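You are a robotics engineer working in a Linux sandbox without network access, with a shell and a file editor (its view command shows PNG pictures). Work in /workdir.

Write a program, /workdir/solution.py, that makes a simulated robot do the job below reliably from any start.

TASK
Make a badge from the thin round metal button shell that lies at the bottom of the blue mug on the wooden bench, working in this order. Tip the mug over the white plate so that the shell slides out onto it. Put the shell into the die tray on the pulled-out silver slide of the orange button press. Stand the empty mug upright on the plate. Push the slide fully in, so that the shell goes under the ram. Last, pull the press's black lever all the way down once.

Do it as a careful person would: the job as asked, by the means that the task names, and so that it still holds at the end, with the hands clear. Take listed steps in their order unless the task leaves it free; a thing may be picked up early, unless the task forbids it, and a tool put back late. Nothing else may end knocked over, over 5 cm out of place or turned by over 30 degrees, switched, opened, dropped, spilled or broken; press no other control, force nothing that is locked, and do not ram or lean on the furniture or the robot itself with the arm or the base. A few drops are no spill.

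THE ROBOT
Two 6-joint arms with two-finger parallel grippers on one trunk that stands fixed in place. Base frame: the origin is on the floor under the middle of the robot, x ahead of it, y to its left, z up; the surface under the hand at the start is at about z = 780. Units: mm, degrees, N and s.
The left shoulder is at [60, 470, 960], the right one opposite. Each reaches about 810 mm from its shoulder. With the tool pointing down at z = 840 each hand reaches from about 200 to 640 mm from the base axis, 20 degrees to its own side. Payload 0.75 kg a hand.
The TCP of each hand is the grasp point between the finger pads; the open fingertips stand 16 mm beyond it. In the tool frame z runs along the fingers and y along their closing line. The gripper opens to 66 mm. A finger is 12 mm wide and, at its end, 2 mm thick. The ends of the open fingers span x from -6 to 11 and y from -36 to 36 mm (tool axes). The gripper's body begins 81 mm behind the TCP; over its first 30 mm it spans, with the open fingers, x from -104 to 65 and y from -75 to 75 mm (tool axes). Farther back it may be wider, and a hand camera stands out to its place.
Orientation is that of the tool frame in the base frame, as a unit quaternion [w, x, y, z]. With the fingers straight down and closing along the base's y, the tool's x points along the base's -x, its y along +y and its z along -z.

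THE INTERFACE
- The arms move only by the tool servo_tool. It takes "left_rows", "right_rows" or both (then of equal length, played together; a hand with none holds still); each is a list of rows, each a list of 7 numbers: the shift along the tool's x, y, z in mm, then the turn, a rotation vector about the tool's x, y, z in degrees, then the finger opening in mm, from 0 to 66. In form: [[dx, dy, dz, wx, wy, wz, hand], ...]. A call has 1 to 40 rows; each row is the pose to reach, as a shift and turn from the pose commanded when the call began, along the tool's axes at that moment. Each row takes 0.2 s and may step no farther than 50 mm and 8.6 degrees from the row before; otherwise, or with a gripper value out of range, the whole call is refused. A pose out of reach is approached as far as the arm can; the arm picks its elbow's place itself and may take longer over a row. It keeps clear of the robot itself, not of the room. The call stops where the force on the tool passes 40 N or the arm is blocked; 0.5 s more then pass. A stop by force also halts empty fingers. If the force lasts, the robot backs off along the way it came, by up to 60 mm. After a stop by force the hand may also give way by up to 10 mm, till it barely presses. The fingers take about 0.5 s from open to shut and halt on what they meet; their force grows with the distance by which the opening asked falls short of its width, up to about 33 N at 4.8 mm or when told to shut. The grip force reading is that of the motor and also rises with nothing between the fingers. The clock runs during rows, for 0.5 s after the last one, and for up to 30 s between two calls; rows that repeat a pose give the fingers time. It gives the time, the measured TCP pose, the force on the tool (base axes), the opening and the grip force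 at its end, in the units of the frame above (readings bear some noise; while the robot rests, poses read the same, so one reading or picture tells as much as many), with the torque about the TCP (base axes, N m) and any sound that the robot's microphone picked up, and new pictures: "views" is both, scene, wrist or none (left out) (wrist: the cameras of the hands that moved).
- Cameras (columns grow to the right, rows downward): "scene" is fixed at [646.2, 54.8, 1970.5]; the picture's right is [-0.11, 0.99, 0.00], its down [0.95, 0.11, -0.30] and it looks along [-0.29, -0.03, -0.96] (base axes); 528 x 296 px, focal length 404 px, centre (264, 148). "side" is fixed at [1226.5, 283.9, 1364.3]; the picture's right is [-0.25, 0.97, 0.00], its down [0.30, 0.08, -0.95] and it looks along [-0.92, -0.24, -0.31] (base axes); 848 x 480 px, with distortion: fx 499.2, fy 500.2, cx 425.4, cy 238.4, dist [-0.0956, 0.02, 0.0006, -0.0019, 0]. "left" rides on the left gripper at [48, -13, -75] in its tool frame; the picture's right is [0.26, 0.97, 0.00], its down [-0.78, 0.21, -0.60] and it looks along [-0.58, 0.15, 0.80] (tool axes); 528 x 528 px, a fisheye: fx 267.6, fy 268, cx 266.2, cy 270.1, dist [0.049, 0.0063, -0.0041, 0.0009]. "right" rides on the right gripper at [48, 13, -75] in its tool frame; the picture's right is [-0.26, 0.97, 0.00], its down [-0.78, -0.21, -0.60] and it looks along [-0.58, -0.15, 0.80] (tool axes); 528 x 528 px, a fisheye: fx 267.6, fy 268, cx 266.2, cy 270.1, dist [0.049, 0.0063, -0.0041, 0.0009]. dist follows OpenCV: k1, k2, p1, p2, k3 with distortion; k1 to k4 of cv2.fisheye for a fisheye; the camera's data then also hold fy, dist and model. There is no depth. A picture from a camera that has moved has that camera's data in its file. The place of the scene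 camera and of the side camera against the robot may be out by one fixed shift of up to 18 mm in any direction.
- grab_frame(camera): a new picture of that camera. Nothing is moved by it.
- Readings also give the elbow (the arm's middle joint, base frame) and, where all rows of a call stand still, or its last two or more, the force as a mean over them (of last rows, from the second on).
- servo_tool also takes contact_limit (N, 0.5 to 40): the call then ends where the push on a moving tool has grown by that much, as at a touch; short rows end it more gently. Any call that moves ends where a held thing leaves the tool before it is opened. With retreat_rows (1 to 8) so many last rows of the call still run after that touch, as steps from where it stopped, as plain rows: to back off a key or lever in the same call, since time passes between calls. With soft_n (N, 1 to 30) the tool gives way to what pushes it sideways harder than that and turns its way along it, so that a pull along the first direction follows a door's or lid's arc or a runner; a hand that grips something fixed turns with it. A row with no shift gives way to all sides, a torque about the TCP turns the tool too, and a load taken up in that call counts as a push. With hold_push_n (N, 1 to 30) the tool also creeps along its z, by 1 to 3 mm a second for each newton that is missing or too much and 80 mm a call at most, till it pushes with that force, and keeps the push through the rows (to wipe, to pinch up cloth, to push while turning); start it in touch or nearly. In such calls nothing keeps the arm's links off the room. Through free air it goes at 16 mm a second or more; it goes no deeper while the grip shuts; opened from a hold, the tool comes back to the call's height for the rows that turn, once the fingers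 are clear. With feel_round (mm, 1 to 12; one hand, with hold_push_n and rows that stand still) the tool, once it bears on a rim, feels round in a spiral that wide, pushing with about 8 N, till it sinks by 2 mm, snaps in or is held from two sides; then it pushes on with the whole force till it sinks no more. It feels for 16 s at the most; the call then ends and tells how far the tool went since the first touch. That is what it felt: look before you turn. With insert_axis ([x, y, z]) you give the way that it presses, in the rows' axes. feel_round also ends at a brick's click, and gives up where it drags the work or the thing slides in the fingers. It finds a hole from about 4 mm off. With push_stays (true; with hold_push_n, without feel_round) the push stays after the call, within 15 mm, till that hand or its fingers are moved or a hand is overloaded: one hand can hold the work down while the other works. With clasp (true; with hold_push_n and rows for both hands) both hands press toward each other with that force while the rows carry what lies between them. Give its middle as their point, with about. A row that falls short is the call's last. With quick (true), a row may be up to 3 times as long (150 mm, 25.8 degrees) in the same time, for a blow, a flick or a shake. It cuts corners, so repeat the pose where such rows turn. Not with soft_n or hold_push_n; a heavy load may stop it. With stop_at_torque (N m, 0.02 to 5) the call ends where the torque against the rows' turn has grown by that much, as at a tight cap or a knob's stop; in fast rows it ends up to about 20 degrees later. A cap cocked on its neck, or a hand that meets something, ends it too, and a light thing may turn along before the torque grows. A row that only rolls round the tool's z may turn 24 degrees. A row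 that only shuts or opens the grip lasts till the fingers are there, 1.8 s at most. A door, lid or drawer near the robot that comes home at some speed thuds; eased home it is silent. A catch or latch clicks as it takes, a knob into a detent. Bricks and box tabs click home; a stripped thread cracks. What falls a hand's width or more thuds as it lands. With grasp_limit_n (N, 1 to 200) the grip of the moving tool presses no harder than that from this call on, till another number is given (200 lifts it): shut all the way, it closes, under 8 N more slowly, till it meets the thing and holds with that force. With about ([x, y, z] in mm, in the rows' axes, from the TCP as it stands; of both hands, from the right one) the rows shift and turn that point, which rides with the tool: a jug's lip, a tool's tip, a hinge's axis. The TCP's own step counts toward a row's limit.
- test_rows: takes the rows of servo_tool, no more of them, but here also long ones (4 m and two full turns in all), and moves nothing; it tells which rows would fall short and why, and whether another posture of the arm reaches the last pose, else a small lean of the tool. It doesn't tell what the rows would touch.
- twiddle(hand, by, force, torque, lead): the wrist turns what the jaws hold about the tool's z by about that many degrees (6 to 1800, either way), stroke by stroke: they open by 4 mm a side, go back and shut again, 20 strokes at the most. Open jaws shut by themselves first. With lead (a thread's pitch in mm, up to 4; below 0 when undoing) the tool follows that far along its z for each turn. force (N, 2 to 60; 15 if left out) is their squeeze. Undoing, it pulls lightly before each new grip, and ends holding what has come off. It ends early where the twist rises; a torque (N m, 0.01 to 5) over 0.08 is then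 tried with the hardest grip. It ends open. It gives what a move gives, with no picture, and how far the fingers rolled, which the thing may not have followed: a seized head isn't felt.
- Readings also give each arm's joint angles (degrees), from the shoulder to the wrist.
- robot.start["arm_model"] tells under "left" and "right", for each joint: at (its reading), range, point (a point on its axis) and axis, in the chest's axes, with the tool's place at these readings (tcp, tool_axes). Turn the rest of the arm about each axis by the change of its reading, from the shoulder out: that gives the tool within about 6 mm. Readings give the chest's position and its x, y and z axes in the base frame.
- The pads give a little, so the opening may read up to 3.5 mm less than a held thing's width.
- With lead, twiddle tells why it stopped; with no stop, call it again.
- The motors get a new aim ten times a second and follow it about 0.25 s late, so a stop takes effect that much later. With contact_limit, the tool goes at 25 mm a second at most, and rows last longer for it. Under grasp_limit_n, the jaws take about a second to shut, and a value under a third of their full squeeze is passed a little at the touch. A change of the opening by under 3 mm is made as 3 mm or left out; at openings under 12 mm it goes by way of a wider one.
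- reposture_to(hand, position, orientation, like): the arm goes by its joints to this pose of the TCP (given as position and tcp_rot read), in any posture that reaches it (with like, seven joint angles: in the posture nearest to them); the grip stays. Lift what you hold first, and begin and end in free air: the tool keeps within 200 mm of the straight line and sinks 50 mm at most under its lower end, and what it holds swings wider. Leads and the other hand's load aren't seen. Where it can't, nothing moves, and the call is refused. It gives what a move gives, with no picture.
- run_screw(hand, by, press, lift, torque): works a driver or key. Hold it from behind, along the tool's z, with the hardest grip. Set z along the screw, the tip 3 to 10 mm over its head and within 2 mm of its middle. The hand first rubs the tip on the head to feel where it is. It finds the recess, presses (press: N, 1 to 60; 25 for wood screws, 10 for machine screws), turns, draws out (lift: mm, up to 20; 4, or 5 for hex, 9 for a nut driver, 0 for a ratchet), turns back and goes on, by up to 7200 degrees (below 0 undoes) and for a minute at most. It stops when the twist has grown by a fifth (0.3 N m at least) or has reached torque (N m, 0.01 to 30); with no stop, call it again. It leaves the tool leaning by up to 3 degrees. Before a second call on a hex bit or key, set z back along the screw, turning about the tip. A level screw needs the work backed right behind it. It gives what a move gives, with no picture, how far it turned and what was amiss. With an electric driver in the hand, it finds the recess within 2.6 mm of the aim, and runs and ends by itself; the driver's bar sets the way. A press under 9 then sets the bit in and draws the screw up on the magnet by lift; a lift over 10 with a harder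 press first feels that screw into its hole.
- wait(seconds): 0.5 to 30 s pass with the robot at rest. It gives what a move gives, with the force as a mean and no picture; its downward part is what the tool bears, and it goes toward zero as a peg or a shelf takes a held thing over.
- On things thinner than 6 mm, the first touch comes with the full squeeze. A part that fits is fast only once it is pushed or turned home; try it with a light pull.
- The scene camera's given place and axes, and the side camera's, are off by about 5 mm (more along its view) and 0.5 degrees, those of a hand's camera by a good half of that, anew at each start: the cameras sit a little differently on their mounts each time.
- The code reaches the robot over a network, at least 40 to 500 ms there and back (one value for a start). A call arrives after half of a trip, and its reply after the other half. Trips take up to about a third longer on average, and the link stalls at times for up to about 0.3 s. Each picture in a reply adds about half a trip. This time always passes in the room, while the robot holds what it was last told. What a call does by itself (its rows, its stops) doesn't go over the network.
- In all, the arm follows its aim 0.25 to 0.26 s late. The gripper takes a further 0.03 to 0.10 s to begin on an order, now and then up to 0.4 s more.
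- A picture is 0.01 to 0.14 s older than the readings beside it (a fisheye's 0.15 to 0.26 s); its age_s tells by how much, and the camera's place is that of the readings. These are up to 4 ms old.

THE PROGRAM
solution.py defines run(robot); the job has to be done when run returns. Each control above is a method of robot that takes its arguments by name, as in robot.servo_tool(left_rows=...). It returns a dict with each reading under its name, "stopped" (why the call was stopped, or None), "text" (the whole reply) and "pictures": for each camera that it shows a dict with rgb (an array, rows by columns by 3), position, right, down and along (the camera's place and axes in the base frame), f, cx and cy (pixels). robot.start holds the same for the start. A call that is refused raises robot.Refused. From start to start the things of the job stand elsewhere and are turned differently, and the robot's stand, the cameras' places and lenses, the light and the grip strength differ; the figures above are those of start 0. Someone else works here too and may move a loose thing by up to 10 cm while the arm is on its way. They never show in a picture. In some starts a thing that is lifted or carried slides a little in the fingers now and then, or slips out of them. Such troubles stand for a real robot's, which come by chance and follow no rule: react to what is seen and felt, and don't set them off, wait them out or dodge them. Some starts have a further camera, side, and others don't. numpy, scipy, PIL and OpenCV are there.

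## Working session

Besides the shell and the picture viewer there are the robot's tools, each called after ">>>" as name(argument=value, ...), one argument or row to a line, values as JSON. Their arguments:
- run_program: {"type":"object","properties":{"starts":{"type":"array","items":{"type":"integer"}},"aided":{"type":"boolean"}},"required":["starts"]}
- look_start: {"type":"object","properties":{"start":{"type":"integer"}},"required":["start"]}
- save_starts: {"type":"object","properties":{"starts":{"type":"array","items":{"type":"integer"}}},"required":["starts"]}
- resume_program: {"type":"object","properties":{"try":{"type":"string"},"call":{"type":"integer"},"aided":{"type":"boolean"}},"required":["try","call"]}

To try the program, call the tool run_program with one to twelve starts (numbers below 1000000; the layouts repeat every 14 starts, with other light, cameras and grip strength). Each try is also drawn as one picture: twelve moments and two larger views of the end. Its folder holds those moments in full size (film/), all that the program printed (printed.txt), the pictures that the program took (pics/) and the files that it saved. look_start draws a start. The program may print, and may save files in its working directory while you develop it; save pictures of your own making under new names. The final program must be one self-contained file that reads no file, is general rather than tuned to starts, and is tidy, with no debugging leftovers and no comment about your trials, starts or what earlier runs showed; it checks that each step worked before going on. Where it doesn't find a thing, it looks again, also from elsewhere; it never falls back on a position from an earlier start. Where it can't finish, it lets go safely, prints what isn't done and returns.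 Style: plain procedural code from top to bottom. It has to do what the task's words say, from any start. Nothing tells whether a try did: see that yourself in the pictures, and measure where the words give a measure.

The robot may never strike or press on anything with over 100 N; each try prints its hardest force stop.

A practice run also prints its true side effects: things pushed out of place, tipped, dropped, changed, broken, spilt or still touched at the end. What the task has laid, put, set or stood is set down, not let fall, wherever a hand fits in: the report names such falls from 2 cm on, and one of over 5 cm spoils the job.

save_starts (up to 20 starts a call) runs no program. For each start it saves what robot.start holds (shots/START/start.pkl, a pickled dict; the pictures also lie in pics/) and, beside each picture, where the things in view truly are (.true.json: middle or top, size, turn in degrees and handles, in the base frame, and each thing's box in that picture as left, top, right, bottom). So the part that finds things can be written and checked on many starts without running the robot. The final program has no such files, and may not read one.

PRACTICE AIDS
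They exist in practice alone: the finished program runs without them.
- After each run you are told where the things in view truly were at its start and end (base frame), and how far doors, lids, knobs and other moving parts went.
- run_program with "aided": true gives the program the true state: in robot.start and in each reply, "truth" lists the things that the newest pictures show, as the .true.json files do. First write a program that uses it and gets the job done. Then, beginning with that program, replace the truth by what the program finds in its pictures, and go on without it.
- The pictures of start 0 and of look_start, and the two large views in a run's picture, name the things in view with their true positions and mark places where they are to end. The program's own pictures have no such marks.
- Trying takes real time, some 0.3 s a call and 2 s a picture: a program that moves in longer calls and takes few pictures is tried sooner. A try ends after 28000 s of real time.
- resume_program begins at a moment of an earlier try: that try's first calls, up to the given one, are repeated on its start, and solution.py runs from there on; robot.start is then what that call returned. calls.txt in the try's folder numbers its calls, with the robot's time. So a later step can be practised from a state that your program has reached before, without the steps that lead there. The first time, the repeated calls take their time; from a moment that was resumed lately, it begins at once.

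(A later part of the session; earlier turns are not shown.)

```bash
cd /workdir; cat > summ.py <<'E'
import json,pickle,glob,numpy as np
for s in range(20):
    d=pickle.load(open(f'shots/{s}/start.pkl','rb'))
    T={}
    for f in glob.glob(f'shots/{s}/pics/*.true.json'):
        for t in json.load(open(f))['things']: T[t['name']]=t
    print('==',s,list(d['pictures']),d['left_position'],d['right_position'],d['chest position'], d['arm_model']['left']['point'][1])
    for c in ('scene','side'):
        if c in d['pictures']:
            p=d['pictures'][c]; print('   cam',c,p['position'],p['along'],p['f'],p['rgb'].shape, p.get('dist'))
    for n,t in T.items():
        print('  ',n,{k:v for k,v in t.items() if k not in('name','box','moves','tilt')})
E
python3 summ.py
```

```text
== 0 ['scene', 'right', 'left', 'side'] [300.3, 470.4, 1158.4] [300.4, -470.2, 1158.5] [-0.1, -0.0, 960.0] [60.0, 470.0, 0.0]
   cam scene [ 646.2   54.8 1970.5] [-0.2943 -0.0338 -0.9551] 403.7 (296, 528, 3) None
   cam side [1226.5  283.9 1364.3] [-0.9202 -0.24   -0.3094] 499.2 (480, 848, 3) [-0.0956  0.02    0.0006 -0.0019  0.    ]
   mug {'centre': [470.0, 248.0, 827.0], 'size': [116.0, 78.0, 95.0], 'yaw': 90.0, 'foot_top_z': [780.0, 875.0], 'handles': [[470.0, 302.0, 835.0]]}
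   dinner plate {'centre': [422.0, 12.0, 792.0], 'size': [270.0, 266.0, 25.0], 'yaw': -3.0, 'foot_top_z': [780.0, 805.0]}
   button shell {'centre': [470.0, 230.0, 790.0], 'size': [56.0, 56.0, 7.0], 'yaw': 90.0, 'foot_top_z': [787.0, 794.0]}
   button press die slide inside {'top': [550.0, -250.0, 807.0], 'size': [64.0, 64.0], 'yaw': -90.0}
   button press die slide {'centre': [541.0, -250.0, 808.0], 'handles': [[487.0, -250.0, 811.0]], 'axis': [-1.0, 0.0, 0.0], 'now': 100.0, 'shut_open': [0.0, 100.0]}
   button press lever {'centre': [632.0, -250.0, 1065.0], 'handles': [[598.0, -250.0, 1105.0]], 'axis': [0.0, -1.0, 0.0], 'pivot': [720.0, -250.0, 960.0], 'now': -0.0, 'shut_open': [0.0, 48.0]}
== 1 ['scene', 'right', 'left', 'side'] [300.3, 469.6, 1158.1] [300.9, -470.2, 1158.1] [0.2, -0.0, 960.1] [60.0, 470.0, 0.0]
   cam scene [ 592.8  -34.3 2009.6] [-0.1724 -0.0284 -0.9846] 346.9 (296, 528, 3) None
   cam side [ 848.7  816.1 1296.6] [-0.5282 -0.8062 -0.2667] 478.0 (480, 848, 3) [-0.0956  0.02    0.0006 -0.0019  0.    ]
   mug {'centre': [520.0, 248.0, 827.0], 'size': [116.0, 78.0, 95.0], 'yaw': 90.0, 'foot_top_z': [780.0, 875.0], 'handles': [[520.0, 302.0, 835.0]]}
   dinner plate {'centre': [480.0, 9.0, 792.0], 'size': [270.0, 266.0, 25.0], 'yaw': 93.0, 'foot_top_z': [780.0, 805.0]}
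   button shell {'centre': [520.0, 230.0, 790.0], 'size': [56.0, 56.0, 7.0], 'yaw': 90.0, 'foot_top_z': [787.0, 794.0]}
   button press die slide inside {'top': [600.0, -250.0, 807.0], 'size': [64.0, 64.0], 'yaw': -90.0}
   button press die slide {'centre': [591.0, -250.0, 808.0], 'handles': [[537.0, -250.0, 811.0]], 'axis': [-1.0, 0.0, 0.0], 'now': 100.0, 'shut_open': [0.0, 100.0]}
   button press lever {'centre': [682.0, -250.0, 1065.0], 'handles': [[648.0, -250.0, 1105.0]], 'axis': [0.0, -1.0, 0.0], 'pivot': [770.0, -250.0, 960.0], 'now': -0.0, 'shut_open': [0.0, 48.0]}
== 2 ['scene', 'right', 'left', 'side'] [300.6, 470.5, 1158.0] [300.4, -470.1, 1158.2] [0.0, 0.0, 960.1] [60.0, 470.0, 0.0]
   cam scene [ 719.9  217.6 1948.9] [-0.3582 -0.2449 -0.901 ] 392.0 (296, 528, 3) None
   cam side [1198.3  519.4 1232.9] [-0.8498 -0.4963 -0.1775] 497.9 (480, 848, 3) [-0.0956  0.02    0.0006 -0.0019  0.    ]
   mug {'centre': [520.0, 198.0, 827.0], 'size': [116.0, 78.0, 95.0], 'yaw': 90.0, 'foot_top_z': [780.0, 875.0], 'handles': [[520.0, 252.0, 835.0]]}
   dinner plate {'centre': [459.0, -63.0, 792.0], 'size': [270.0, 266.0, 25.0], 'yaw': -82.0, 'foot_top_z': [780.0, 805.0]}
   button shell {'centre': [520.0, 180.0, 790.0], 'size': [56.0, 56.0, 7.0], 'yaw': 90.0, 'foot_top_z': [787.0, 794.0]}
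   button press die slide inside {'top': [600.0, -300.0, 807.0], 'size': [64.0, 64.0], 'yaw': -90.0}
   button press die slide {'centre': [591.0, -300.0, 808.0], 'handles': [[537.0, -300.0, 811.0]], 'axis': [-1.0, 0.0, 0.0], 'now': 100.0, 'shut_open': [0.0, 100.0]}
   button press lever {'centre': [682.0, -300.0, 1065.0], 'handles': [[648.0, -300.0, 1105.0]], 'axis': [0.0, -1.0, 0.0], 'pivot': [770.0, -300.0, 960.0], 'now': -0.0, 'shut_open': [0.0, 48.0]}
== 3 ['scene', 'right', 'left', 'side'] [300.4, 470.4, 1157.6] [300.5, -470.1, 1158.0] [0.1, -0.1, 959.9] [60.0, 470.0, 0.0]
   cam scene [ 494.7  -89.1 2013.5] [-0.0619  0.0216 -0.9979] 358.2 (296, 528, 3) None
   cam side [ 483.8  872.3 1400.8] [-0.0613 -0.922  -0.3823] 453.6 (480, 848, 3) [-0.0956  0.02    0.0006 -0.0019  0.    ]
   mug {'centre': [520.0, 248.0, 827.0], 'size': [116.0, 78.0, 95.0], 'yaw': 90.0, 'foot_top_z': [780.0, 875.0], 'handles': [[520.0, 302.0, 835.0]]}
   dinner plate {'centre': [470.0, 3.0, 792.0], 'size': [270.0, 266.0, 25.0], 'yaw': 77.0, 'foot_top_z': [780.0, 805.0]}
   button shell {'centre': [520.0, 230.0, 790.0], 'size': [56.0, 56.0, 7.0], 'yaw': 90.0, 'foot_top_z': [787.0, 794.0]}
   button press die slide inside {'top': [600.0, -250.0, 807.0], 'size': [64.0, 64.0], 'yaw': -90.0}
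   button press die slide {'centre': [591.0, -250.0, 808.0], 'handles': [[537.0, -250.0, 811.0]], 'axis': [-1.0, 0.0, 0.0], 'now': 100.0, 'shut_open': [0.0, 100.0]}
   button press lever {'centre': [682.0, -250.0, 1065.0], 'handles': [[648.0, -250.0, 1105.0]], 'axis': [0.0, -1.0, 0.0], 'pivot': [770.0, -250.0, 960.0], 'now': -0.0, 'shut_open': [0.0, 48.0]}
== 4 ['scene', 'right', 'left', 'side'] [300.2, 469.9, 1158.0] [300.3, -469.9, 1158.2] [-0.0, 0.1, 960.0] [60.0, 470.0, 0.0]
   cam scene [ 779.5  111.9 1952.6] [-0.3972 -0.0687 -0.9152] 406.6 (296, 528, 3) None
   cam side [ 457.4 -866.4 1424.7] [-0.016   0.9165 -0.3998] 483.4 (480, 848, 3) [-0.0956  0.02    0.0006 -0.0019  0.    ]
   mug {'centre': [520.0, 298.0, 827.0], 'size': [116.0, 78.0, 95.0], 'yaw': 90.0, 'foot_top_z': [780.0, 875.0], 'handles': [[520.0, 352.0, 835.0]]}
   dinner plate {'centre': [461.0, 37.0, 792.0], 'size': [270.0, 266.0, 25.0], 'yaw': 177.0, 'foot_top_z': [780.0, 805.0]}
   button shell {'centre': [520.0, 280.0, 790.0], 'size': [56.0, 56.0, 7.0], 'yaw': 90.0, 'foot_top_z': [787.0, 794.0]}
   button press die slide inside {'top': [600.0, -200.0, 807.0], 'size': [64.0, 64.0], 'yaw': -90.0}
   button press die slide {'centre': [591.0, -200.0, 808.0], 'handles': [[537.0, -200.0, 811.0]], 'axis': [-1.0, 0.0, 0.0], 'now': 100.0, 'shut_open': [0.0, 100.0]}
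   button press lever {'centre': [682.0, -200.0, 1065.0], 'handles': [[648.0, -200.0, 1105.0]], 'axis': [0.0, -1.0, 0.0], 'pivot': [770.0, -200.0, 960.0], 'now': -0.0, 'shut_open': [0.0, 48.0]}
== 5 ['scene', 'right', 'left', 'side'] [300.1, 470.0, 1157.4] [300.8, -470.2, 1158.3] [-0.1, -0.1, 960.0] [60.0, 470.0, 0.0]
   cam scene [ 474.9 -265.3 1968.5] [-0.1053  0.2253 -0.9686] 374.2 (296, 528, 3) None
   cam side [1080.2  594.6 1276.8] [-0.7938 -0.5611 -0.2346] 479.2 (480, 848, 3) [-0.0956  0.02    0.0006 -0.0019  0.    ]
   mug {'centre': [470.0, 248.0, 827.0], 'size': [116.0, 78.0, 95.0], 'yaw': 90.0, 'foot_top_z': [780.0, 875.0], 'handles': [[470.0, 302.0, 835.0]]}
   dinner plate {'centre': [430.0, -12.0, 792.0], 'size': [270.0, 266.0, 25.0], 'yaw': -84.0, 'foot_top_z': [780.0, 805.0]}
   button shell {'centre': [470.0, 230.0, 790.0], 'size': [56.0, 56.0, 7.0], 'yaw': 90.0, 'foot_top_z': [787.0, 794.0]}
   button press die slide inside {'top': [550.0, -250.0, 807.0], 'size': [64.0, 64.0], 'yaw': -90.0}
   button press die slide {'centre': [541.0, -250.0, 808.0], 'handles': [[487.0, -250.0, 811.0]], 'axis': [-1.0, 0.0, 0.0], 'now': 100.0, 'shut_open': [0.0, 100.0]}
   button press lever {'centre': [632.0, -250.0, 1065.0], 'handles': [[598.0, -250.0, 1105.0]], 'axis': [0.0, -1.0, 0.0], 'pivot': [720.0, -250.0, 960.0], 'now': -0.0, 'shut_open': [0.0, 48.0]}
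== 6 ['scene', 'right', 'left', 'side'] [300.5, 470.5, 1157.7] [300.3, -469.9, 1158.6] [0.1, -0.0, 959.9] [60.0, 470.0, 0.0]
   cam scene [ 267.7   34.7 1995.2] [ 0.1865 -0.1013 -0.9772] 313.6 (296, 528, 3) None
   cam side [1109.5  558.4 1273.4] [-0.8192 -0.5259 -0.2287] 479.9 (480, 848, 3) [-0.0956  0.02    0.0006 -0.0019  0.    ]
   mug {'centre': [470.0, 248.0, 827.0], 'size': [116.0, 78.0, 95.0], 'yaw': 90.0, 'foot_top_z': [780.0, 875.0], 'handles': [[470.0, 302.0, 835.0]]}
   dinner plate {'centre': [437.0, -31.0, 792.0], 'size': [270.0, 266.0, 25.0], 'yaw': -93.0, 'foot_top_z': [780.0, 805.0]}
   button shell {'centre': [470.0, 230.0, 790.0], 'size': [56.0, 56.0, 7.0], 'yaw': 90.0, 'foot_top_z': [787.0, 794.0]}
   button press die slide inside {'top': [550.0, -250.0, 807.0], 'size': [64.0, 64.0], 'yaw': -90.0}
   button press die slide {'centre': [541.0, -250.0, 808.0], 'handles': [[487.0, -250.0, 811.0]], 'axis': [-1.0, 0.0, 0.0], 'now': 100.0, 'shut_open': [0.0, 100.0]}
   button press lever {'centre': [632.0, -250.0, 1065.0], 'handles': [[598.0, -250.0, 1105.0]], 'axis': [0.0, -1.0, 0.0], 'pivot': [720.0, -250.0, 960.0], 'now': -0.0, 'shut_open': [0.0, 48.0]}
== 7 ['scene', 'right', 'left', 'side'] [300.4, 470.2, 1157.5] [300.5, -469.6, 1158.3] [-0.2, 0.2, 959.9] [60.0, 470.0, 0.0]
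   cam scene [ 312.6 -271.3 1968. ] [ 0.1681  0.3055 -0.9372] 375.8 (296, 528, 3) None
   cam side [ 704.5 -847.4 1401.4] [-0.3849  0.8363 -0.3906] 454.4 (480, 848, 3) [-0.0956  0.02    0.0006 -0.0019  0.    ]
   mug {'centre': [520.0, 298.0, 827.0], 'size': [116.0, 78.0, 95.0], 'yaw': 90.0, 'foot_top_z': [780.0, 875.0], 'handles': [[520.0, 352.0, 835.0]]}
   dinner plate {'centre': [506.0, 74.0, 792.0], 'size': [270.0, 266.0, 25.0], 'yaw': -89.0, 'foot_top_z': [780.0, 805.0]}
   button shell {'centre': [520.0, 280.0, 790.0], 'size': [56.0, 56.0, 7.0], 'yaw': 90.0, 'foot_top_z': [787.0, 794.0]}
   button press die slide inside {'top': [600.0, -200.0, 807.0], 'size': [64.0, 64.0], 'yaw': -90.0}
   button press die slide {'centre': [591.0, -200.0, 808.0], 'handles': [[537.0, -200.0, 811.0]], 'axis': [-1.0, 0.0, 0.0], 'now': 100.0, 'shut_open': [0.0, 100.0]}
   button press lever {'centre': [682.0, -200.0, 1065.0], 'handles': [[648.0, -200.0, 1105.0]], 'axis': [0.0, -1.0, 0.0], 'pivot': [770.0, -200.0, 960.0], 'now': -0.0, 'shut_open': [0.0, 48.0]}
== 8 ['scene', 'right', 'left', 'side'] [300.2, 470.0, 1158.3] [300.6, -469.6, 1158.3] [0.1, 0.0, 960.2] [60.0, 470.0, 0.0]
   cam scene [ 299.6  300.9 1950.1] [ 0.0762 -0.4345 -0.8974] 289.8 (296, 528, 3) None
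   cam side [1025.   617.4 1354.9] [-0.7381 -0.5992 -0.3102] 490.6 (480, 848, 3) [-0.0956  0.02    0.0006 -0.0019  0.    ]
   mug {'centre': [470.0, 198.0, 827.0], 'size': [116.0, 78.0, 95.0], 'yaw': 90.0, 'foot_top_z': [780.0, 875.0], 'handles': [[470.0, 252.0, 835.0]]}
   dinner plate {'centre': [421.0, -66.0, 792.0], 'size': [270.0, 266.0, 25.0], 'yaw': 172.0, 'foot_top_z': [780.0, 805.0]}
   button shell {'centre': [470.0, 180.0, 790.0], 'size': [56.0, 56.0, 7.0], 'yaw': 90.0, 'foot_top_z': [787.0, 794.0]}
   button press die slide inside {'top': [550.0, -300.0, 807.0], 'size': [64.0, 64.0], 'yaw': -90.0}
   button press die slide {'centre': [541.0, -300.0, 808.0], 'handles': [[487.0, -300.0, 811.0]], 'axis': [-1.0, 0.0, 0.0], 'now': 100.0, 'shut_open': [0.0, 100.0]}
   button press lever {'centre': [632.0, -300.0, 1065.0], 'handles': [[598.0, -300.0, 1105.0]], 'axis': [0.0, -1.0, 0.0], 'pivot': [720.0, -300.0, 960.0], 'now': -0.0, 'shut_open': [0.0, 48.0]}
== 9 ['scene', 'right', 'left', 'side'] [300.4, 470.4, 1157.9] [300.7, -469.7, 1158.3] [0.1, 0.2, 960.0] [60.0, 470.0, 0.0]
   cam scene [ 729.2   13.7 1946.1] [-0.3575 -0.0093 -0.9339] 406.6 (296, 528, 3) None
   cam side [1035.5  637.5 1256.5] [-0.7573 -0.6154 -0.2187] 474.9 (480, 848, 3) [-0.0956  0.02    0.0006 -0.0019  0.    ]
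   mug {'centre': [470.0, 248.0, 827.0], 'size': [116.0, 78.0, 95.0], 'yaw': 90.0, 'foot_top_z': [780.0, 875.0], 'handles': [[470.0, 302.0, 835.0]]}
   dinner plate {'centre': [424.0, 5.0, 792.0], 'size': [270.0, 266.0, 25.0], 'yaw': 84.0, 'foot_top_z': [780.0, 805.0]}
   button shell {'centre': [470.0, 230.0, 790.0], 'size': [56.0, 56.0, 7.0], 'yaw': 90.0, 'foot_top_z': [787.0, 794.0]}
   button press die slide inside {'top': [550.0, -250.0, 807.0], 'size': [64.0, 64.0], 'yaw': -90.0}
   button press die slide {'centre': [541.0, -250.0, 808.0], 'handles': [[487.0, -250.0, 811.0]], 'axis': [-1.0, 0.0, 0.0], 'now': 100.0, 'shut_open': [0.0, 100.0]}
   button press lever {'centre': [632.0, -250.0, 1065.0], 'handles': [[598.0, -250.0, 1105.0]], 'axis': [0.0, -1.0, 0.0], 'pivot': [720.0, -250.0, 960.0], 'now': -0.0, 'shut_open': [0.0, 48.0]}
== 10 ['scene', 'right', 'left', 'side'] [300.1, 469.5, 1157.9] [300.3, -469.4, 1158.5] [-0.1, -0.1, 960.0] [60.0, 470.0, 0.0]
   cam scene [ 612.5  -89.9 2031.7] [-0.1772  0.086  -0.9804] 303.2 (296, 528, 3) None
   cam side [1336.9  441.2 1252.9] [-0.9022 -0.3882 -0.1881] 502.6 (480, 848, 3) [-0.0956  0.02    0.0006 -0.0019  0.    ]
   mug {'centre': [570.0, 248.0, 827.0], 'size': [116.0, 78.0, 95.0], 'yaw': 90.0, 'foot_top_z': [780.0, 875.0], 'handles': [[570.0, 302.0, 835.0]]}
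   dinner plate {'centre': [543.0, -7.0, 792.0], 'size': [270.0, 266.0, 25.0], 'yaw': -97.0, 'foot_top_z': [780.0, 805.0]}
   button shell {'centre': [570.0, 230.0, 790.0], 'size': [56.0, 56.0, 7.0], 'yaw': 90.0, 'foot_top_z': [787.0, 794.0]}
   button press die slide inside {'top': [650.0, -250.0, 807.0], 'size': [64.0, 64.0], 'yaw': -90.0}
   button press die slide {'centre': [641.0, -250.0, 808.0], 'handles': [[587.0, -250.0, 811.0]], 'axis': [-1.0, 0.0, 0.0], 'now': 100.0, 'shut_open': [0.0, 100.0]}
   button press lever {'centre': [732.0, -250.0, 1065.0], 'handles': [[698.0, -250.0, 1105.0]], 'axis': [0.0, -1.0, 0.0], 'pivot': [820.0, -250.0, 960.0], 'now': -0.0, 'shut_open': [0.0, 48.0]}
== 11 ['scene', 'right', 'left', 'side'] [300.5, 469.4, 1158.3] [300.4, -470.8, 1158.2] [-0.2, 0.0, 960.0] [60.0, 470.0, 0.0]
   cam scene [ 500.6 -130.3 2010.1] [-0.0684  0.0717 -0.9951] 323.1 (296, 528, 3) None
   cam side [  20.2  782.3 1335. ] [ 0.454  -0.8379 -0.303 ] 488.2 (480, 848, 3) [-0.0956  0.02    0.0006 -0.0019  0.    ]
   mug {'centre': [520.0, 248.0, 827.0], 'size': [116.0, 78.0, 95.0], 'yaw': 90.0, 'foot_top_z': [780.0, 875.0], 'handles': [[520.0, 302.0, 835.0]]}
   dinner plate {'centre': [482.0, 10.0, 792.0], 'size': [270.0, 266.0, 25.0], 'yaw': 7.0, 'foot_top_z': [780.0, 805.0]}
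   button shell {'centre': [520.0, 230.0, 790.0], 'size': [56.0, 56.0, 7.0], 'yaw': 90.0, 'foot_top_z': [787.0, 794.0]}
   button press die slide inside {'top': [600.0, -250.0, 807.0], 'size': [64.0, 64.0], 'yaw': -90.0}
   button press die slide {'centre': [591.0, -250.0, 808.0], 'handles': [[537.0, -250.0, 811.0]], 'axis': [-1.0, 0.0, 0.0], 'now': 100.0, 'shut_open': [0.0, 100.0]}
   button press lever {'centre': [682.0, -250.0, 1065.0], 'handles': [[648.0, -250.0, 1105.0]], 'axis': [0.0, -1.0, 0.0], 'pivot': [770.0, -250.0, 960.0], 'now': -0.0, 'shut_open': [0.0, 48.0]}
== 12 ['scene', 'right', 'left', 'side'] [300.3, 470.3, 1157.9] [300.5, -470.2, 1158.3] [-0.2, 0.2, 960.0] [60.0, 470.0, 0.0]
   cam scene [ 268.4  390.5 2302.1] [ 0.1791 -0.3511 -0.9191] 406.6 (296, 528, 3) None
   cam side [ 638.2  914.9 1284.1] [-0.2648 -0.9269 -0.2661] 473.7 (480, 848, 3) [-0.0956  0.02    0.0006 -0.0019  0.    ]
   mug {'centre': [570.0, 248.0, 827.0], 'size': [116.0, 78.0, 95.0], 'yaw': 90.0, 'foot_top_z': [780.0, 875.0], 'handles': [[570.0, 302.0, 835.0]]}
   dinner plate {'centre': [532.0, 34.0, 792.0], 'size': [270.0, 266.0, 25.0], 'yaw': 175.0, 'foot_top_z': [780.0, 805.0]}
   button shell {'centre': [570.0, 230.0, 790.0], 'size': [56.0, 56.0, 7.0], 'yaw': 90.0, 'foot_top_z': [787.0, 794.0]}
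   button press die slide inside {'top': [650.0, -250.0, 807.0], 'size': [64.0, 64.0], 'yaw': -90.0}
   button press die slide {'centre': [641.0, -250.0, 808.0], 'handles': [[587.0, -250.0, 811.0]], 'axis': [-1.0, 0.0, 0.0], 'now': 100.0, 'shut_open': [0.0, 100.0]}
   button press lever {'centre': [732.0, -250.0, 1065.0], 'handles': [[698.0, -250.0, 1105.0]], 'axis': [0.0, -1.0, 0.0], 'pivot': [820.0, -250.0, 960.0], 'now': -0.0, 'shut_open': [0.0, 48.0]}
== 13 ['scene', 'right', 'left', 'side'] [300.4, 470.7, 1157.9] [300.5, -470.6, 1158.4] [0.0, 0.1, 960.0] [60.0, 470.0, 0.0]
   cam scene [ 586.6   67.4 1989.3] [-0.2457 -0.0418 -0.9684] 402.8 (296, 528, 3) None
   cam side [1104.6  545.2 1344. ] [-0.8137 -0.4924 -0.3089] 469.0 (480, 848, 3) [-0.0956  0.02    0.0006 -0.0019  0.    ]
   mug {'centre': [470.0, 298.0, 827.0], 'size': [116.0, 78.0, 95.0], 'yaw': 90.0, 'foot_top_z': [780.0, 875.0], 'handles': [[470.0, 352.0, 835.0]]}
   dinner plate {'centre': [445.0, 57.0, 792.0], 'size': [270.0, 266.0, 25.0], 'yaw': 5.0, 'foot_top_z': [780.0, 805.0]}
   button shell {'centre': [470.0, 280.0, 790.0], 'size': [56.0, 56.0, 7.0], 'yaw': 90.0, 'foot_top_z': [787.0, 794.0]}
   button press die slide inside {'top': [550.0, -200.0, 807.0], 'size': [64.0, 64.0], 'yaw': -90.0}
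   button press die slide {'centre': [541.0, -200.0, 808.0], 'handles': [[487.0, -200.0, 811.0]], 'axis': [-1.0, 0.0, 0.0], 'now': 100.0, 'shut_open': [0.0, 100.0]}
   button press lever {'centre': [632.0, -200.0, 1065.0], 'handles': [[598.0, -200.0, 1105.0]], 'axis': [0.0, -1.0, 0.0], 'pivot': [720.0, -200.0, 960.0], 'now': -0.0, 'shut_open': [0.0, 48.0]}
== 14 ['scene', 'right', 'left', 'side'] [300.0, 470.0, 1158.3] [300.4, -470.4, 1158.4] [0.0, 0.0, 960.2] [60.0, 470.0, 0.0]
   cam scene [ 305.1 -258.2 1962.3] [ 0.1421  0.2135 -0.9666] 406.6 (296, 528, 3) None
   cam side [1002.9  588.3 1449.7] [-0.7175 -0.5565 -0.419 ] 475.8 (480, 848, 3) [-0.0956  0.02    0.0006 -0.0019  0.    ]
   mug {'centre': [470.0, 248.0, 827.0], 'size': [116.0, 78.0, 95.0], 'yaw': 90.0, 'foot_top_z': [780.0, 875.0], 'handles': [[470.0, 302.0, 835.0]]}
   dinner plate {'centre': [422.0, 12.0, 792.0], 'size': [270.0, 266.0, 25.0], 'yaw': -3.0, 'foot_top_z': [780.0, 805.0]}
   button shell {'centre': [470.0, 230.0, 790.0], 'size': [56.0, 56.0, 7.0], 'yaw': 90.0, 'foot_top_z': [787.0, 794.0]}
   button press die slide inside {'top': [550.0, -250.0, 807.0], 'size': [64.0, 64.0], 'yaw': -90.0}
   button press die slide {'centre': [541.0, -250.0, 808.0], 'handles': [[487.0, -250.0, 811.0]], 'axis': [-1.0, 0.0, 0.0], 'now': 100.0, 'shut_open': [0.0, 100.0]}
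   button press lever {'centre': [632.0, -250.0, 1065.0], 'handles': [[598.0, -250.0, 1105.0]], 'axis': [0.0, -1.0, 0.0], 'pivot': [720.0, -250.0, 960.0], 'now': -0.0, 'shut_open': [0.0, 48.0]}
== 15 ['scene', 'right', 'left', 'side'] [300.5, 469.8, 1158.3] [300.7, -470.3, 1157.9] [0.1, -0.1, 960.1] [60.0, 470.0, 0.0]
   cam scene [ 622.8  -11.3 2005.2] [-0.172  -0.008  -0.9851] 386.3 (296, 528, 3) None
   cam side [ 649.2 -893.1 1250.8] [-0.3094  0.9275 -0.2097] 407.2 (480, 848, 3) [-0.0956  0.02    0.0006 -0.0019  0.    ]
   mug {'centre': [520.0, 248.0, 827.0], 'size': [116.0, 78.0, 95.0], 'yaw': 90.0, 'foot_top_z': [780.0, 875.0], 'handles': [[520.0, 302.0, 835.0]]}
   dinner plate {'centre': [480.0, 9.0, 792.0], 'size': [270.0, 266.0, 25.0], 'yaw': 93.0, 'foot_top_z': [780.0, 805.0]}
   button shell {'centre': [520.0, 230.0, 790.0], 'size': [56.0, 56.0, 7.0], 'yaw': 90.0, 'foot_top_z': [787.0, 794.0]}
   button press die slide inside {'top': [600.0, -250.0, 807.0], 'size': [64.0, 64.0], 'yaw': -90.0}
   button press die slide {'centre': [591.0, -250.0, 808.0], 'handles': [[537.0, -250.0, 811.0]], 'axis': [-1.0, 0.0, 0.0], 'now': 100.0, 'shut_open': [0.0, 100.0]}
   button press lever {'centre': [682.0, -250.0, 1065.0], 'handles': [[648.0, -250.0, 1105.0]], 'axis': [0.0, -1.0, 0.0], 'pivot': [770.0, -250.0, 960.0], 'now': -0.0, 'shut_open': [0.0, 48.0]}
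== 16 ['scene', 'right', 'left', 'side'] [300.6, 470.2, 1158.1] [300.4, -470.0, 1158.3] [0.0, -0.0, 960.1] [60.0, 470.0, 0.0]
   cam scene [ 594.4   33.6 2005.3] [-0.1913 -0.0304 -0.9811] 397.6 (296, 528, 3) None
   cam side [ 634.8  863.6 1359.7] [-0.2964 -0.8967 -0.3286] 476.5 (480, 848, 3) [-0.0956  0.02    0.0006 -0.0019  0.    ]
   mug {'centre': [520.0, 198.0, 827.0], 'size': [116.0, 78.0, 95.0], 'yaw': 90.0, 'foot_top_z': [780.0, 875.0], 'handles': [[520.0, 252.0, 835.0]]}
   dinner plate {'centre': [459.0, -63.0, 792.0], 'size': [270.0, 266.0, 25.0], 'yaw': -82.0, 'foot_top_z': [780.0, 805.0]}
   button shell {'centre': [520.0, 180.0, 790.0], 'size': [56.0, 56.0, 7.0], 'yaw': 90.0, 'foot_top_z': [787.0, 794.0]}
   button press die slide inside {'top': [600.0, -300.0, 807.0], 'size': [64.0, 64.0], 'yaw': -90.0}
   button press die slide {'centre': [591.0, -300.0, 808.0], 'handles': [[537.0, -300.0, 811.0]], 'axis': [-1.0, 0.0, 0.0], 'now': 100.0, 'shut_open': [0.0, 100.0]}
   button press lever {'centre': [682.0, -300.0, 1065.0], 'handles': [[648.0, -300.0, 1105.0]], 'axis': [0.0, -1.0, 0.0], 'pivot': [770.0, -300.0, 960.0], 'now': -0.0, 'shut_open': [0.0, 48.0]}
== 17 ['scene', 'right', 'left', 'side'] [300.4, 470.3, 1157.4] [300.8, -470.0, 1158.2] [-0.2, 0.1, 960.0] [60.0, 470.0, 0.0]
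   cam scene [ 560.5  -67.2 2009.8] [-0.1329  0.077  -0.9881] 310.0 (296, 528, 3) None
   cam side [1278.   264.2 1414.9] [-0.9056 -0.2232 -0.3607] 512.1 (480, 848, 3) [-0.0956  0.02    0.0006 -0.0019  0.    ]
   mug {'centre': [520.0, 248.0, 827.0], 'size': [116.0, 78.0, 95.0], 'yaw': 90.0, 'foot_top_z': [780.0, 875.0], 'handles': [[520.0, 302.0, 835.0]]}
   dinner plate {'centre': [470.0, 3.0, 792.0], 'size': [270.0, 266.0, 25.0], 'yaw': 77.0, 'foot_top_z': [780.0, 805.0]}
   button shell {'centre': [520.0, 230.0, 790.0], 'size': [56.0, 56.0, 7.0], 'yaw': 90.0, 'foot_top_z': [787.0, 794.0]}
   button press die slide inside {'top': [600.0, -250.0, 807.0], 'size': [64.0, 64.0], 'yaw': -90.0}
   button press die slide {'centre': [591.0, -250.0, 808.0], 'handles': [[537.0, -250.0, 811.0]], 'axis': [-1.0, 0.0, 0.0], 'now': 100.0, 'shut_open': [0.0, 100.0]}
   button press lever {'centre': [682.0, -250.0, 1065.0], 'handles': [[648.0, -250.0, 1105.0]], 'axis': [0.0, -1.0, 0.0], 'pivot': [770.0, -250.0, 960.0], 'now': -0.0, 'shut_open': [0.0, 48.0]}
== 18 ['scene', 'right', 'left', 'side'] [300.2, 469.8, 1158.2] [300.3, -469.9, 1158.0] [0.1, -0.0, 960.0] [60.0, 470.0, 0.0]
   cam scene [ 635.2   63.9 1999.9] [-0.2578 -0.0267 -0.9658] 395.6 (296, 528, 3) None
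   cam side [1328.   856.5 1448. ] [-0.7353 -0.603  -0.3093] 597.2 (480, 848, 3) [-0.0956  0.02    0.0006 -0.0019  0.    ]
   mug {'centre': [520.0, 298.0, 827.0], 'size': [116.0, 78.0, 95.0], 'yaw': 90.0, 'foot_top_z': [780.0, 875.0], 'handles': [[520.0, 352.0, 835.0]]}
   dinner plate {'centre': [461.0, 37.0, 792.0], 'size': [270.0, 266.0, 25.0], 'yaw': 177.0, 'foot_top_z': [780.0, 805.0]}
   button shell {'centre': [520.0, 280.0, 790.0], 'size': [56.0, 56.0, 7.0], 'yaw': 90.0, 'foot_top_z': [787.0, 794.0]}
   button press die slide inside {'top': [600.0, -200.0, 807.0], 'size': [64.0, 64.0], 'yaw': -90.0}
   button press die slide {'centre': [591.0, -200.0, 808.0], 'handles': [[537.0, -200.0, 811.0]], 'axis': [-1.0, 0.0, 0.0], 'now': 100.0, 'shut_open': [0.0, 100.0]}
   button press lever {'centre': [682.0, -200.0, 1065.0], 'handles': [[648.0, -200.0, 1105.0]], 'axis': [0.0, -1.0, 0.0], 'pivot': [770.0, -200.0, 960.0], 'now': -0.0, 'shut_open': [0.0, 48.0]}
== 19 ['scene', 'right', 'left', 'side'] [300.2, 469.9, 1157.5] [300.9, -470.3, 1158.2] [-0.1, -0.1, 960.2] [60.0, 470.0, 0.0]
   cam scene [ 498.5  -51.4 2004.2] [-0.1104 -0.0078 -0.9939] 406.6 (296, 528, 3) None
   cam side [ 422.5 1192.3 1521.4] [-0.0265 -0.9303 -0.3657] 597.2 (480, 848, 3) [-0.0956  0.02    0.0006 -0.0019  0.    ]
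   mug {'centre': [470.0, 248.0, 827.0], 'size': [116.0, 78.0, 95.0], 'yaw': 90.0, 'foot_top_z': [780.0, 875.0], 'handles': [[470.0, 302.0, 835.0]]}
   dinner plate {'centre': [430.0, -12.0, 792.0], 'size': [270.0, 266.0, 25.0], 'yaw': -84.0, 'foot_top_z': [780.0, 805.0]}
   button shell {'centre': [470.0, 230.0, 790.0], 'size': [56.0, 56.0, 7.0], 'yaw': 90.0, 'foot_top_z': [787.0, 794.0]}
   button press die slide inside {'top': [550.0, -250.0, 807.0], 'size': [64.0, 64.0], 'yaw': -90.0}
   button press die slide {'centre': [541.0, -250.0, 808.0], 'handles': [[487.0, -250.0, 811.0]], 'axis': [-1.0, 0.0, 0.0], 'now': 100.0, 'shut_open': [0.0, 100.0]}
   button press lever {'centre': [632.0, -250.0, 1065.0], 'handles': [[598.0, -250.0, 1105.0]], 'axis': [0.0, -1.0, 0.0], 'pivot': [720.0, -250.0, 960.0], 'now': -0.0, 'shut_open': [0.0, 48.0]}
```

```bash
cd /workdir; cat > mont.py <<'E'
import sys,cv2,numpy as np
def mont(files,out,cols,scale=1.0,labels=None):
    ims=[cv2.imread(f) if isinstance(f,str) else f for f in files]
    ims=[i if i is not None else np.zeros((10,10,3),np.uint8) for i in ims]
    ims=[cv2.resize(i,None,fx=scale,fy=scale,interpolation=cv2.INTER_AREA if scale<1 else cv2.INTER_CUBIC) for i in ims]
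    h=max(i.shape[0] for i in ims);w=max(i.shape[1] for i in ims)
    rows=(len(ims)+cols-1)//cols
    M=np.zeros((rows*h,cols*w,3),np.uint8)
    for k,i in enumerate(ims):
        r,c=divmod(k,cols);M[r*h:r*h+i.shape[0],c*w:c*w+i.shape[1]]=i
        l=labels[k] if labels else (files[k].split('/')[-1] if isinstance(files[k],str) else str(k))
        cv2.putText(M,str(l),(c*w+3,r*h+14),0,0.45,(0,255,0),1)
    cv2.imwrite(out,M)
if __name__=='__main__':
    mont(sys.argv[4:],sys.argv[1],int(sys.argv[2]),float(sys.argv[3]))
E
python3 -c "
from mont import mont
mont([f'shots/{s}/pics/000_scene.png' for s in range(15)],'m_scene.png',3,1.0,list(range(15)))
mont([f'shots/{s}/pics/000_side.png' for s in range(12)],'m_side.png',3,0.7,list(range(12)))
"
```

```text
(no output)
```

View /workdir/m_scene.png

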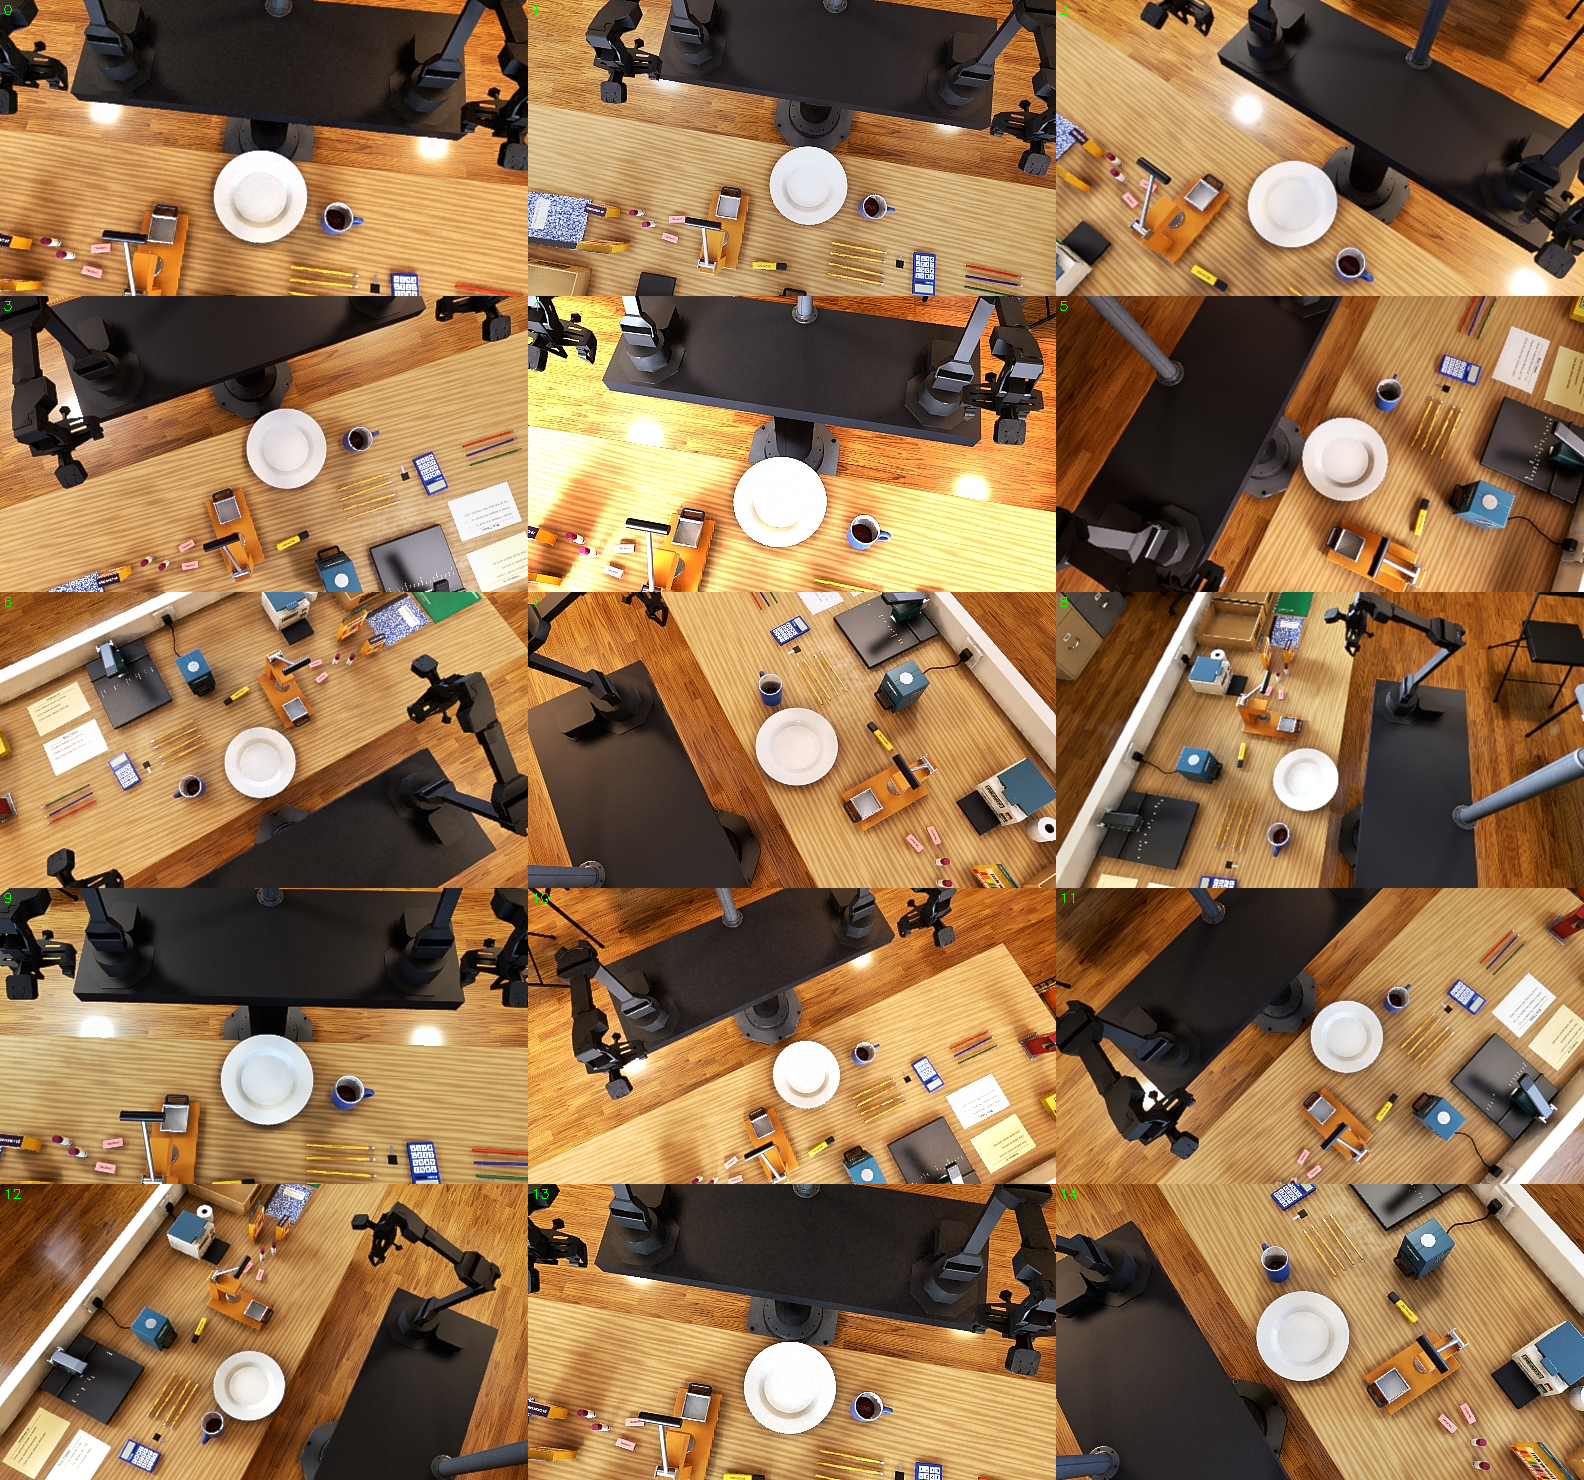

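View /workdir/m_side.png

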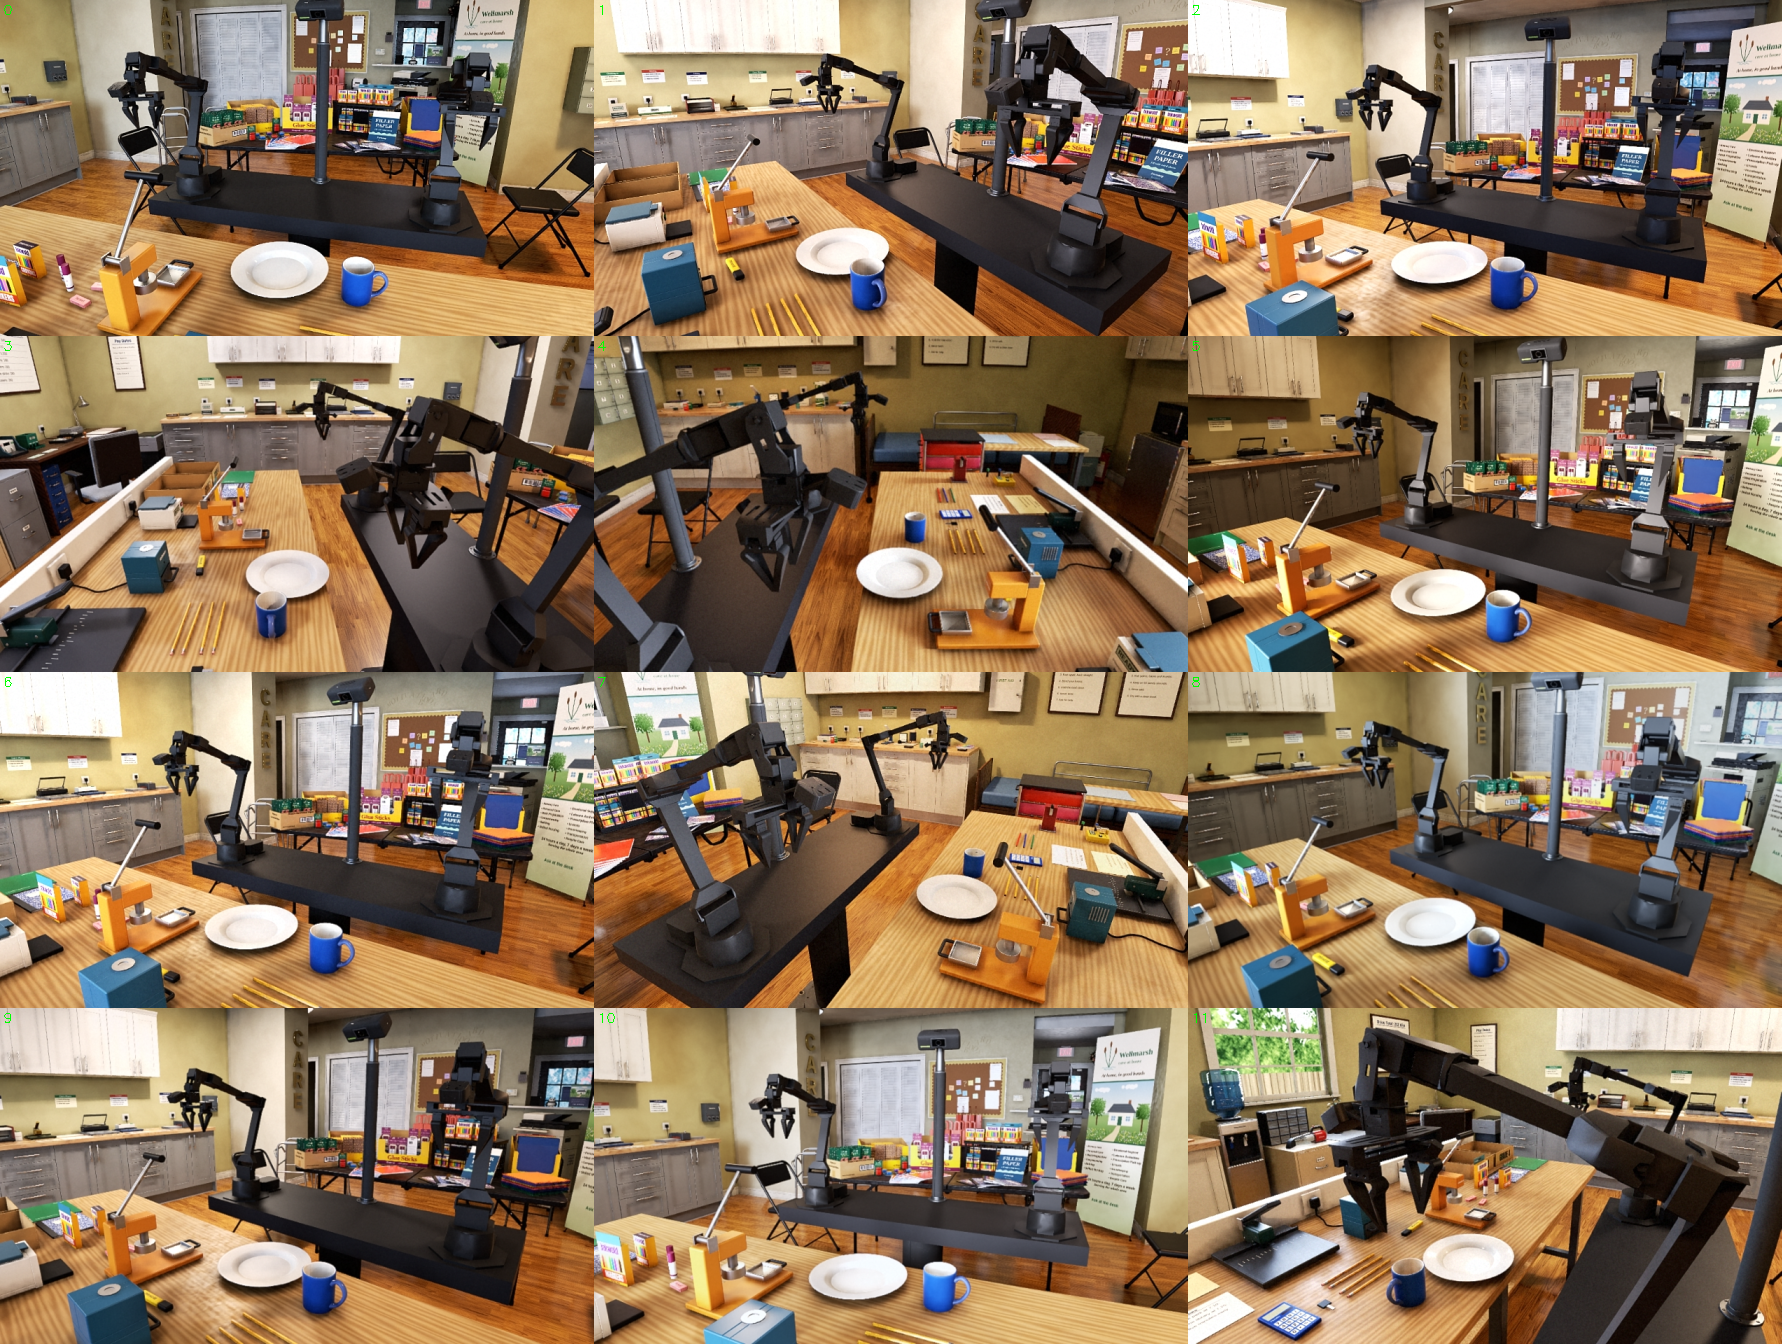

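```bash
cd /workdir; python3 -c "
from mont import mont
import cv2,json
ims=[];L=[]
for s in [0,1,2,4,7,15,18,3]:
    im=cv2.imread(f'shots/{s}/pics/000_side.png')
    T={t['name']:t for t in json.load(open(f'shots/{s}/pics/000_side.true.json'))['things']}
    b=T['button press lever']['box'];c=T['button press die slide'].get('box',b)
    x0=min(b[0],c[0])-25;x1=max(b[2],c[2])+25;y0=b[1]-10;y1=min(480,max(b[3],c[3])+70)
    cr=im[max(y0,0):y1,max(x0,0):x1];k=600/cr.shape[0]
    ims.append(cv2.resize(cr,None,fx=k,fy=k,interpolation=cv2.INTER_CUBIC)[:,:480]);L.append(s)
mont(ims,'m.png',4,1.0,L)
"
```

```text
(no output)
```

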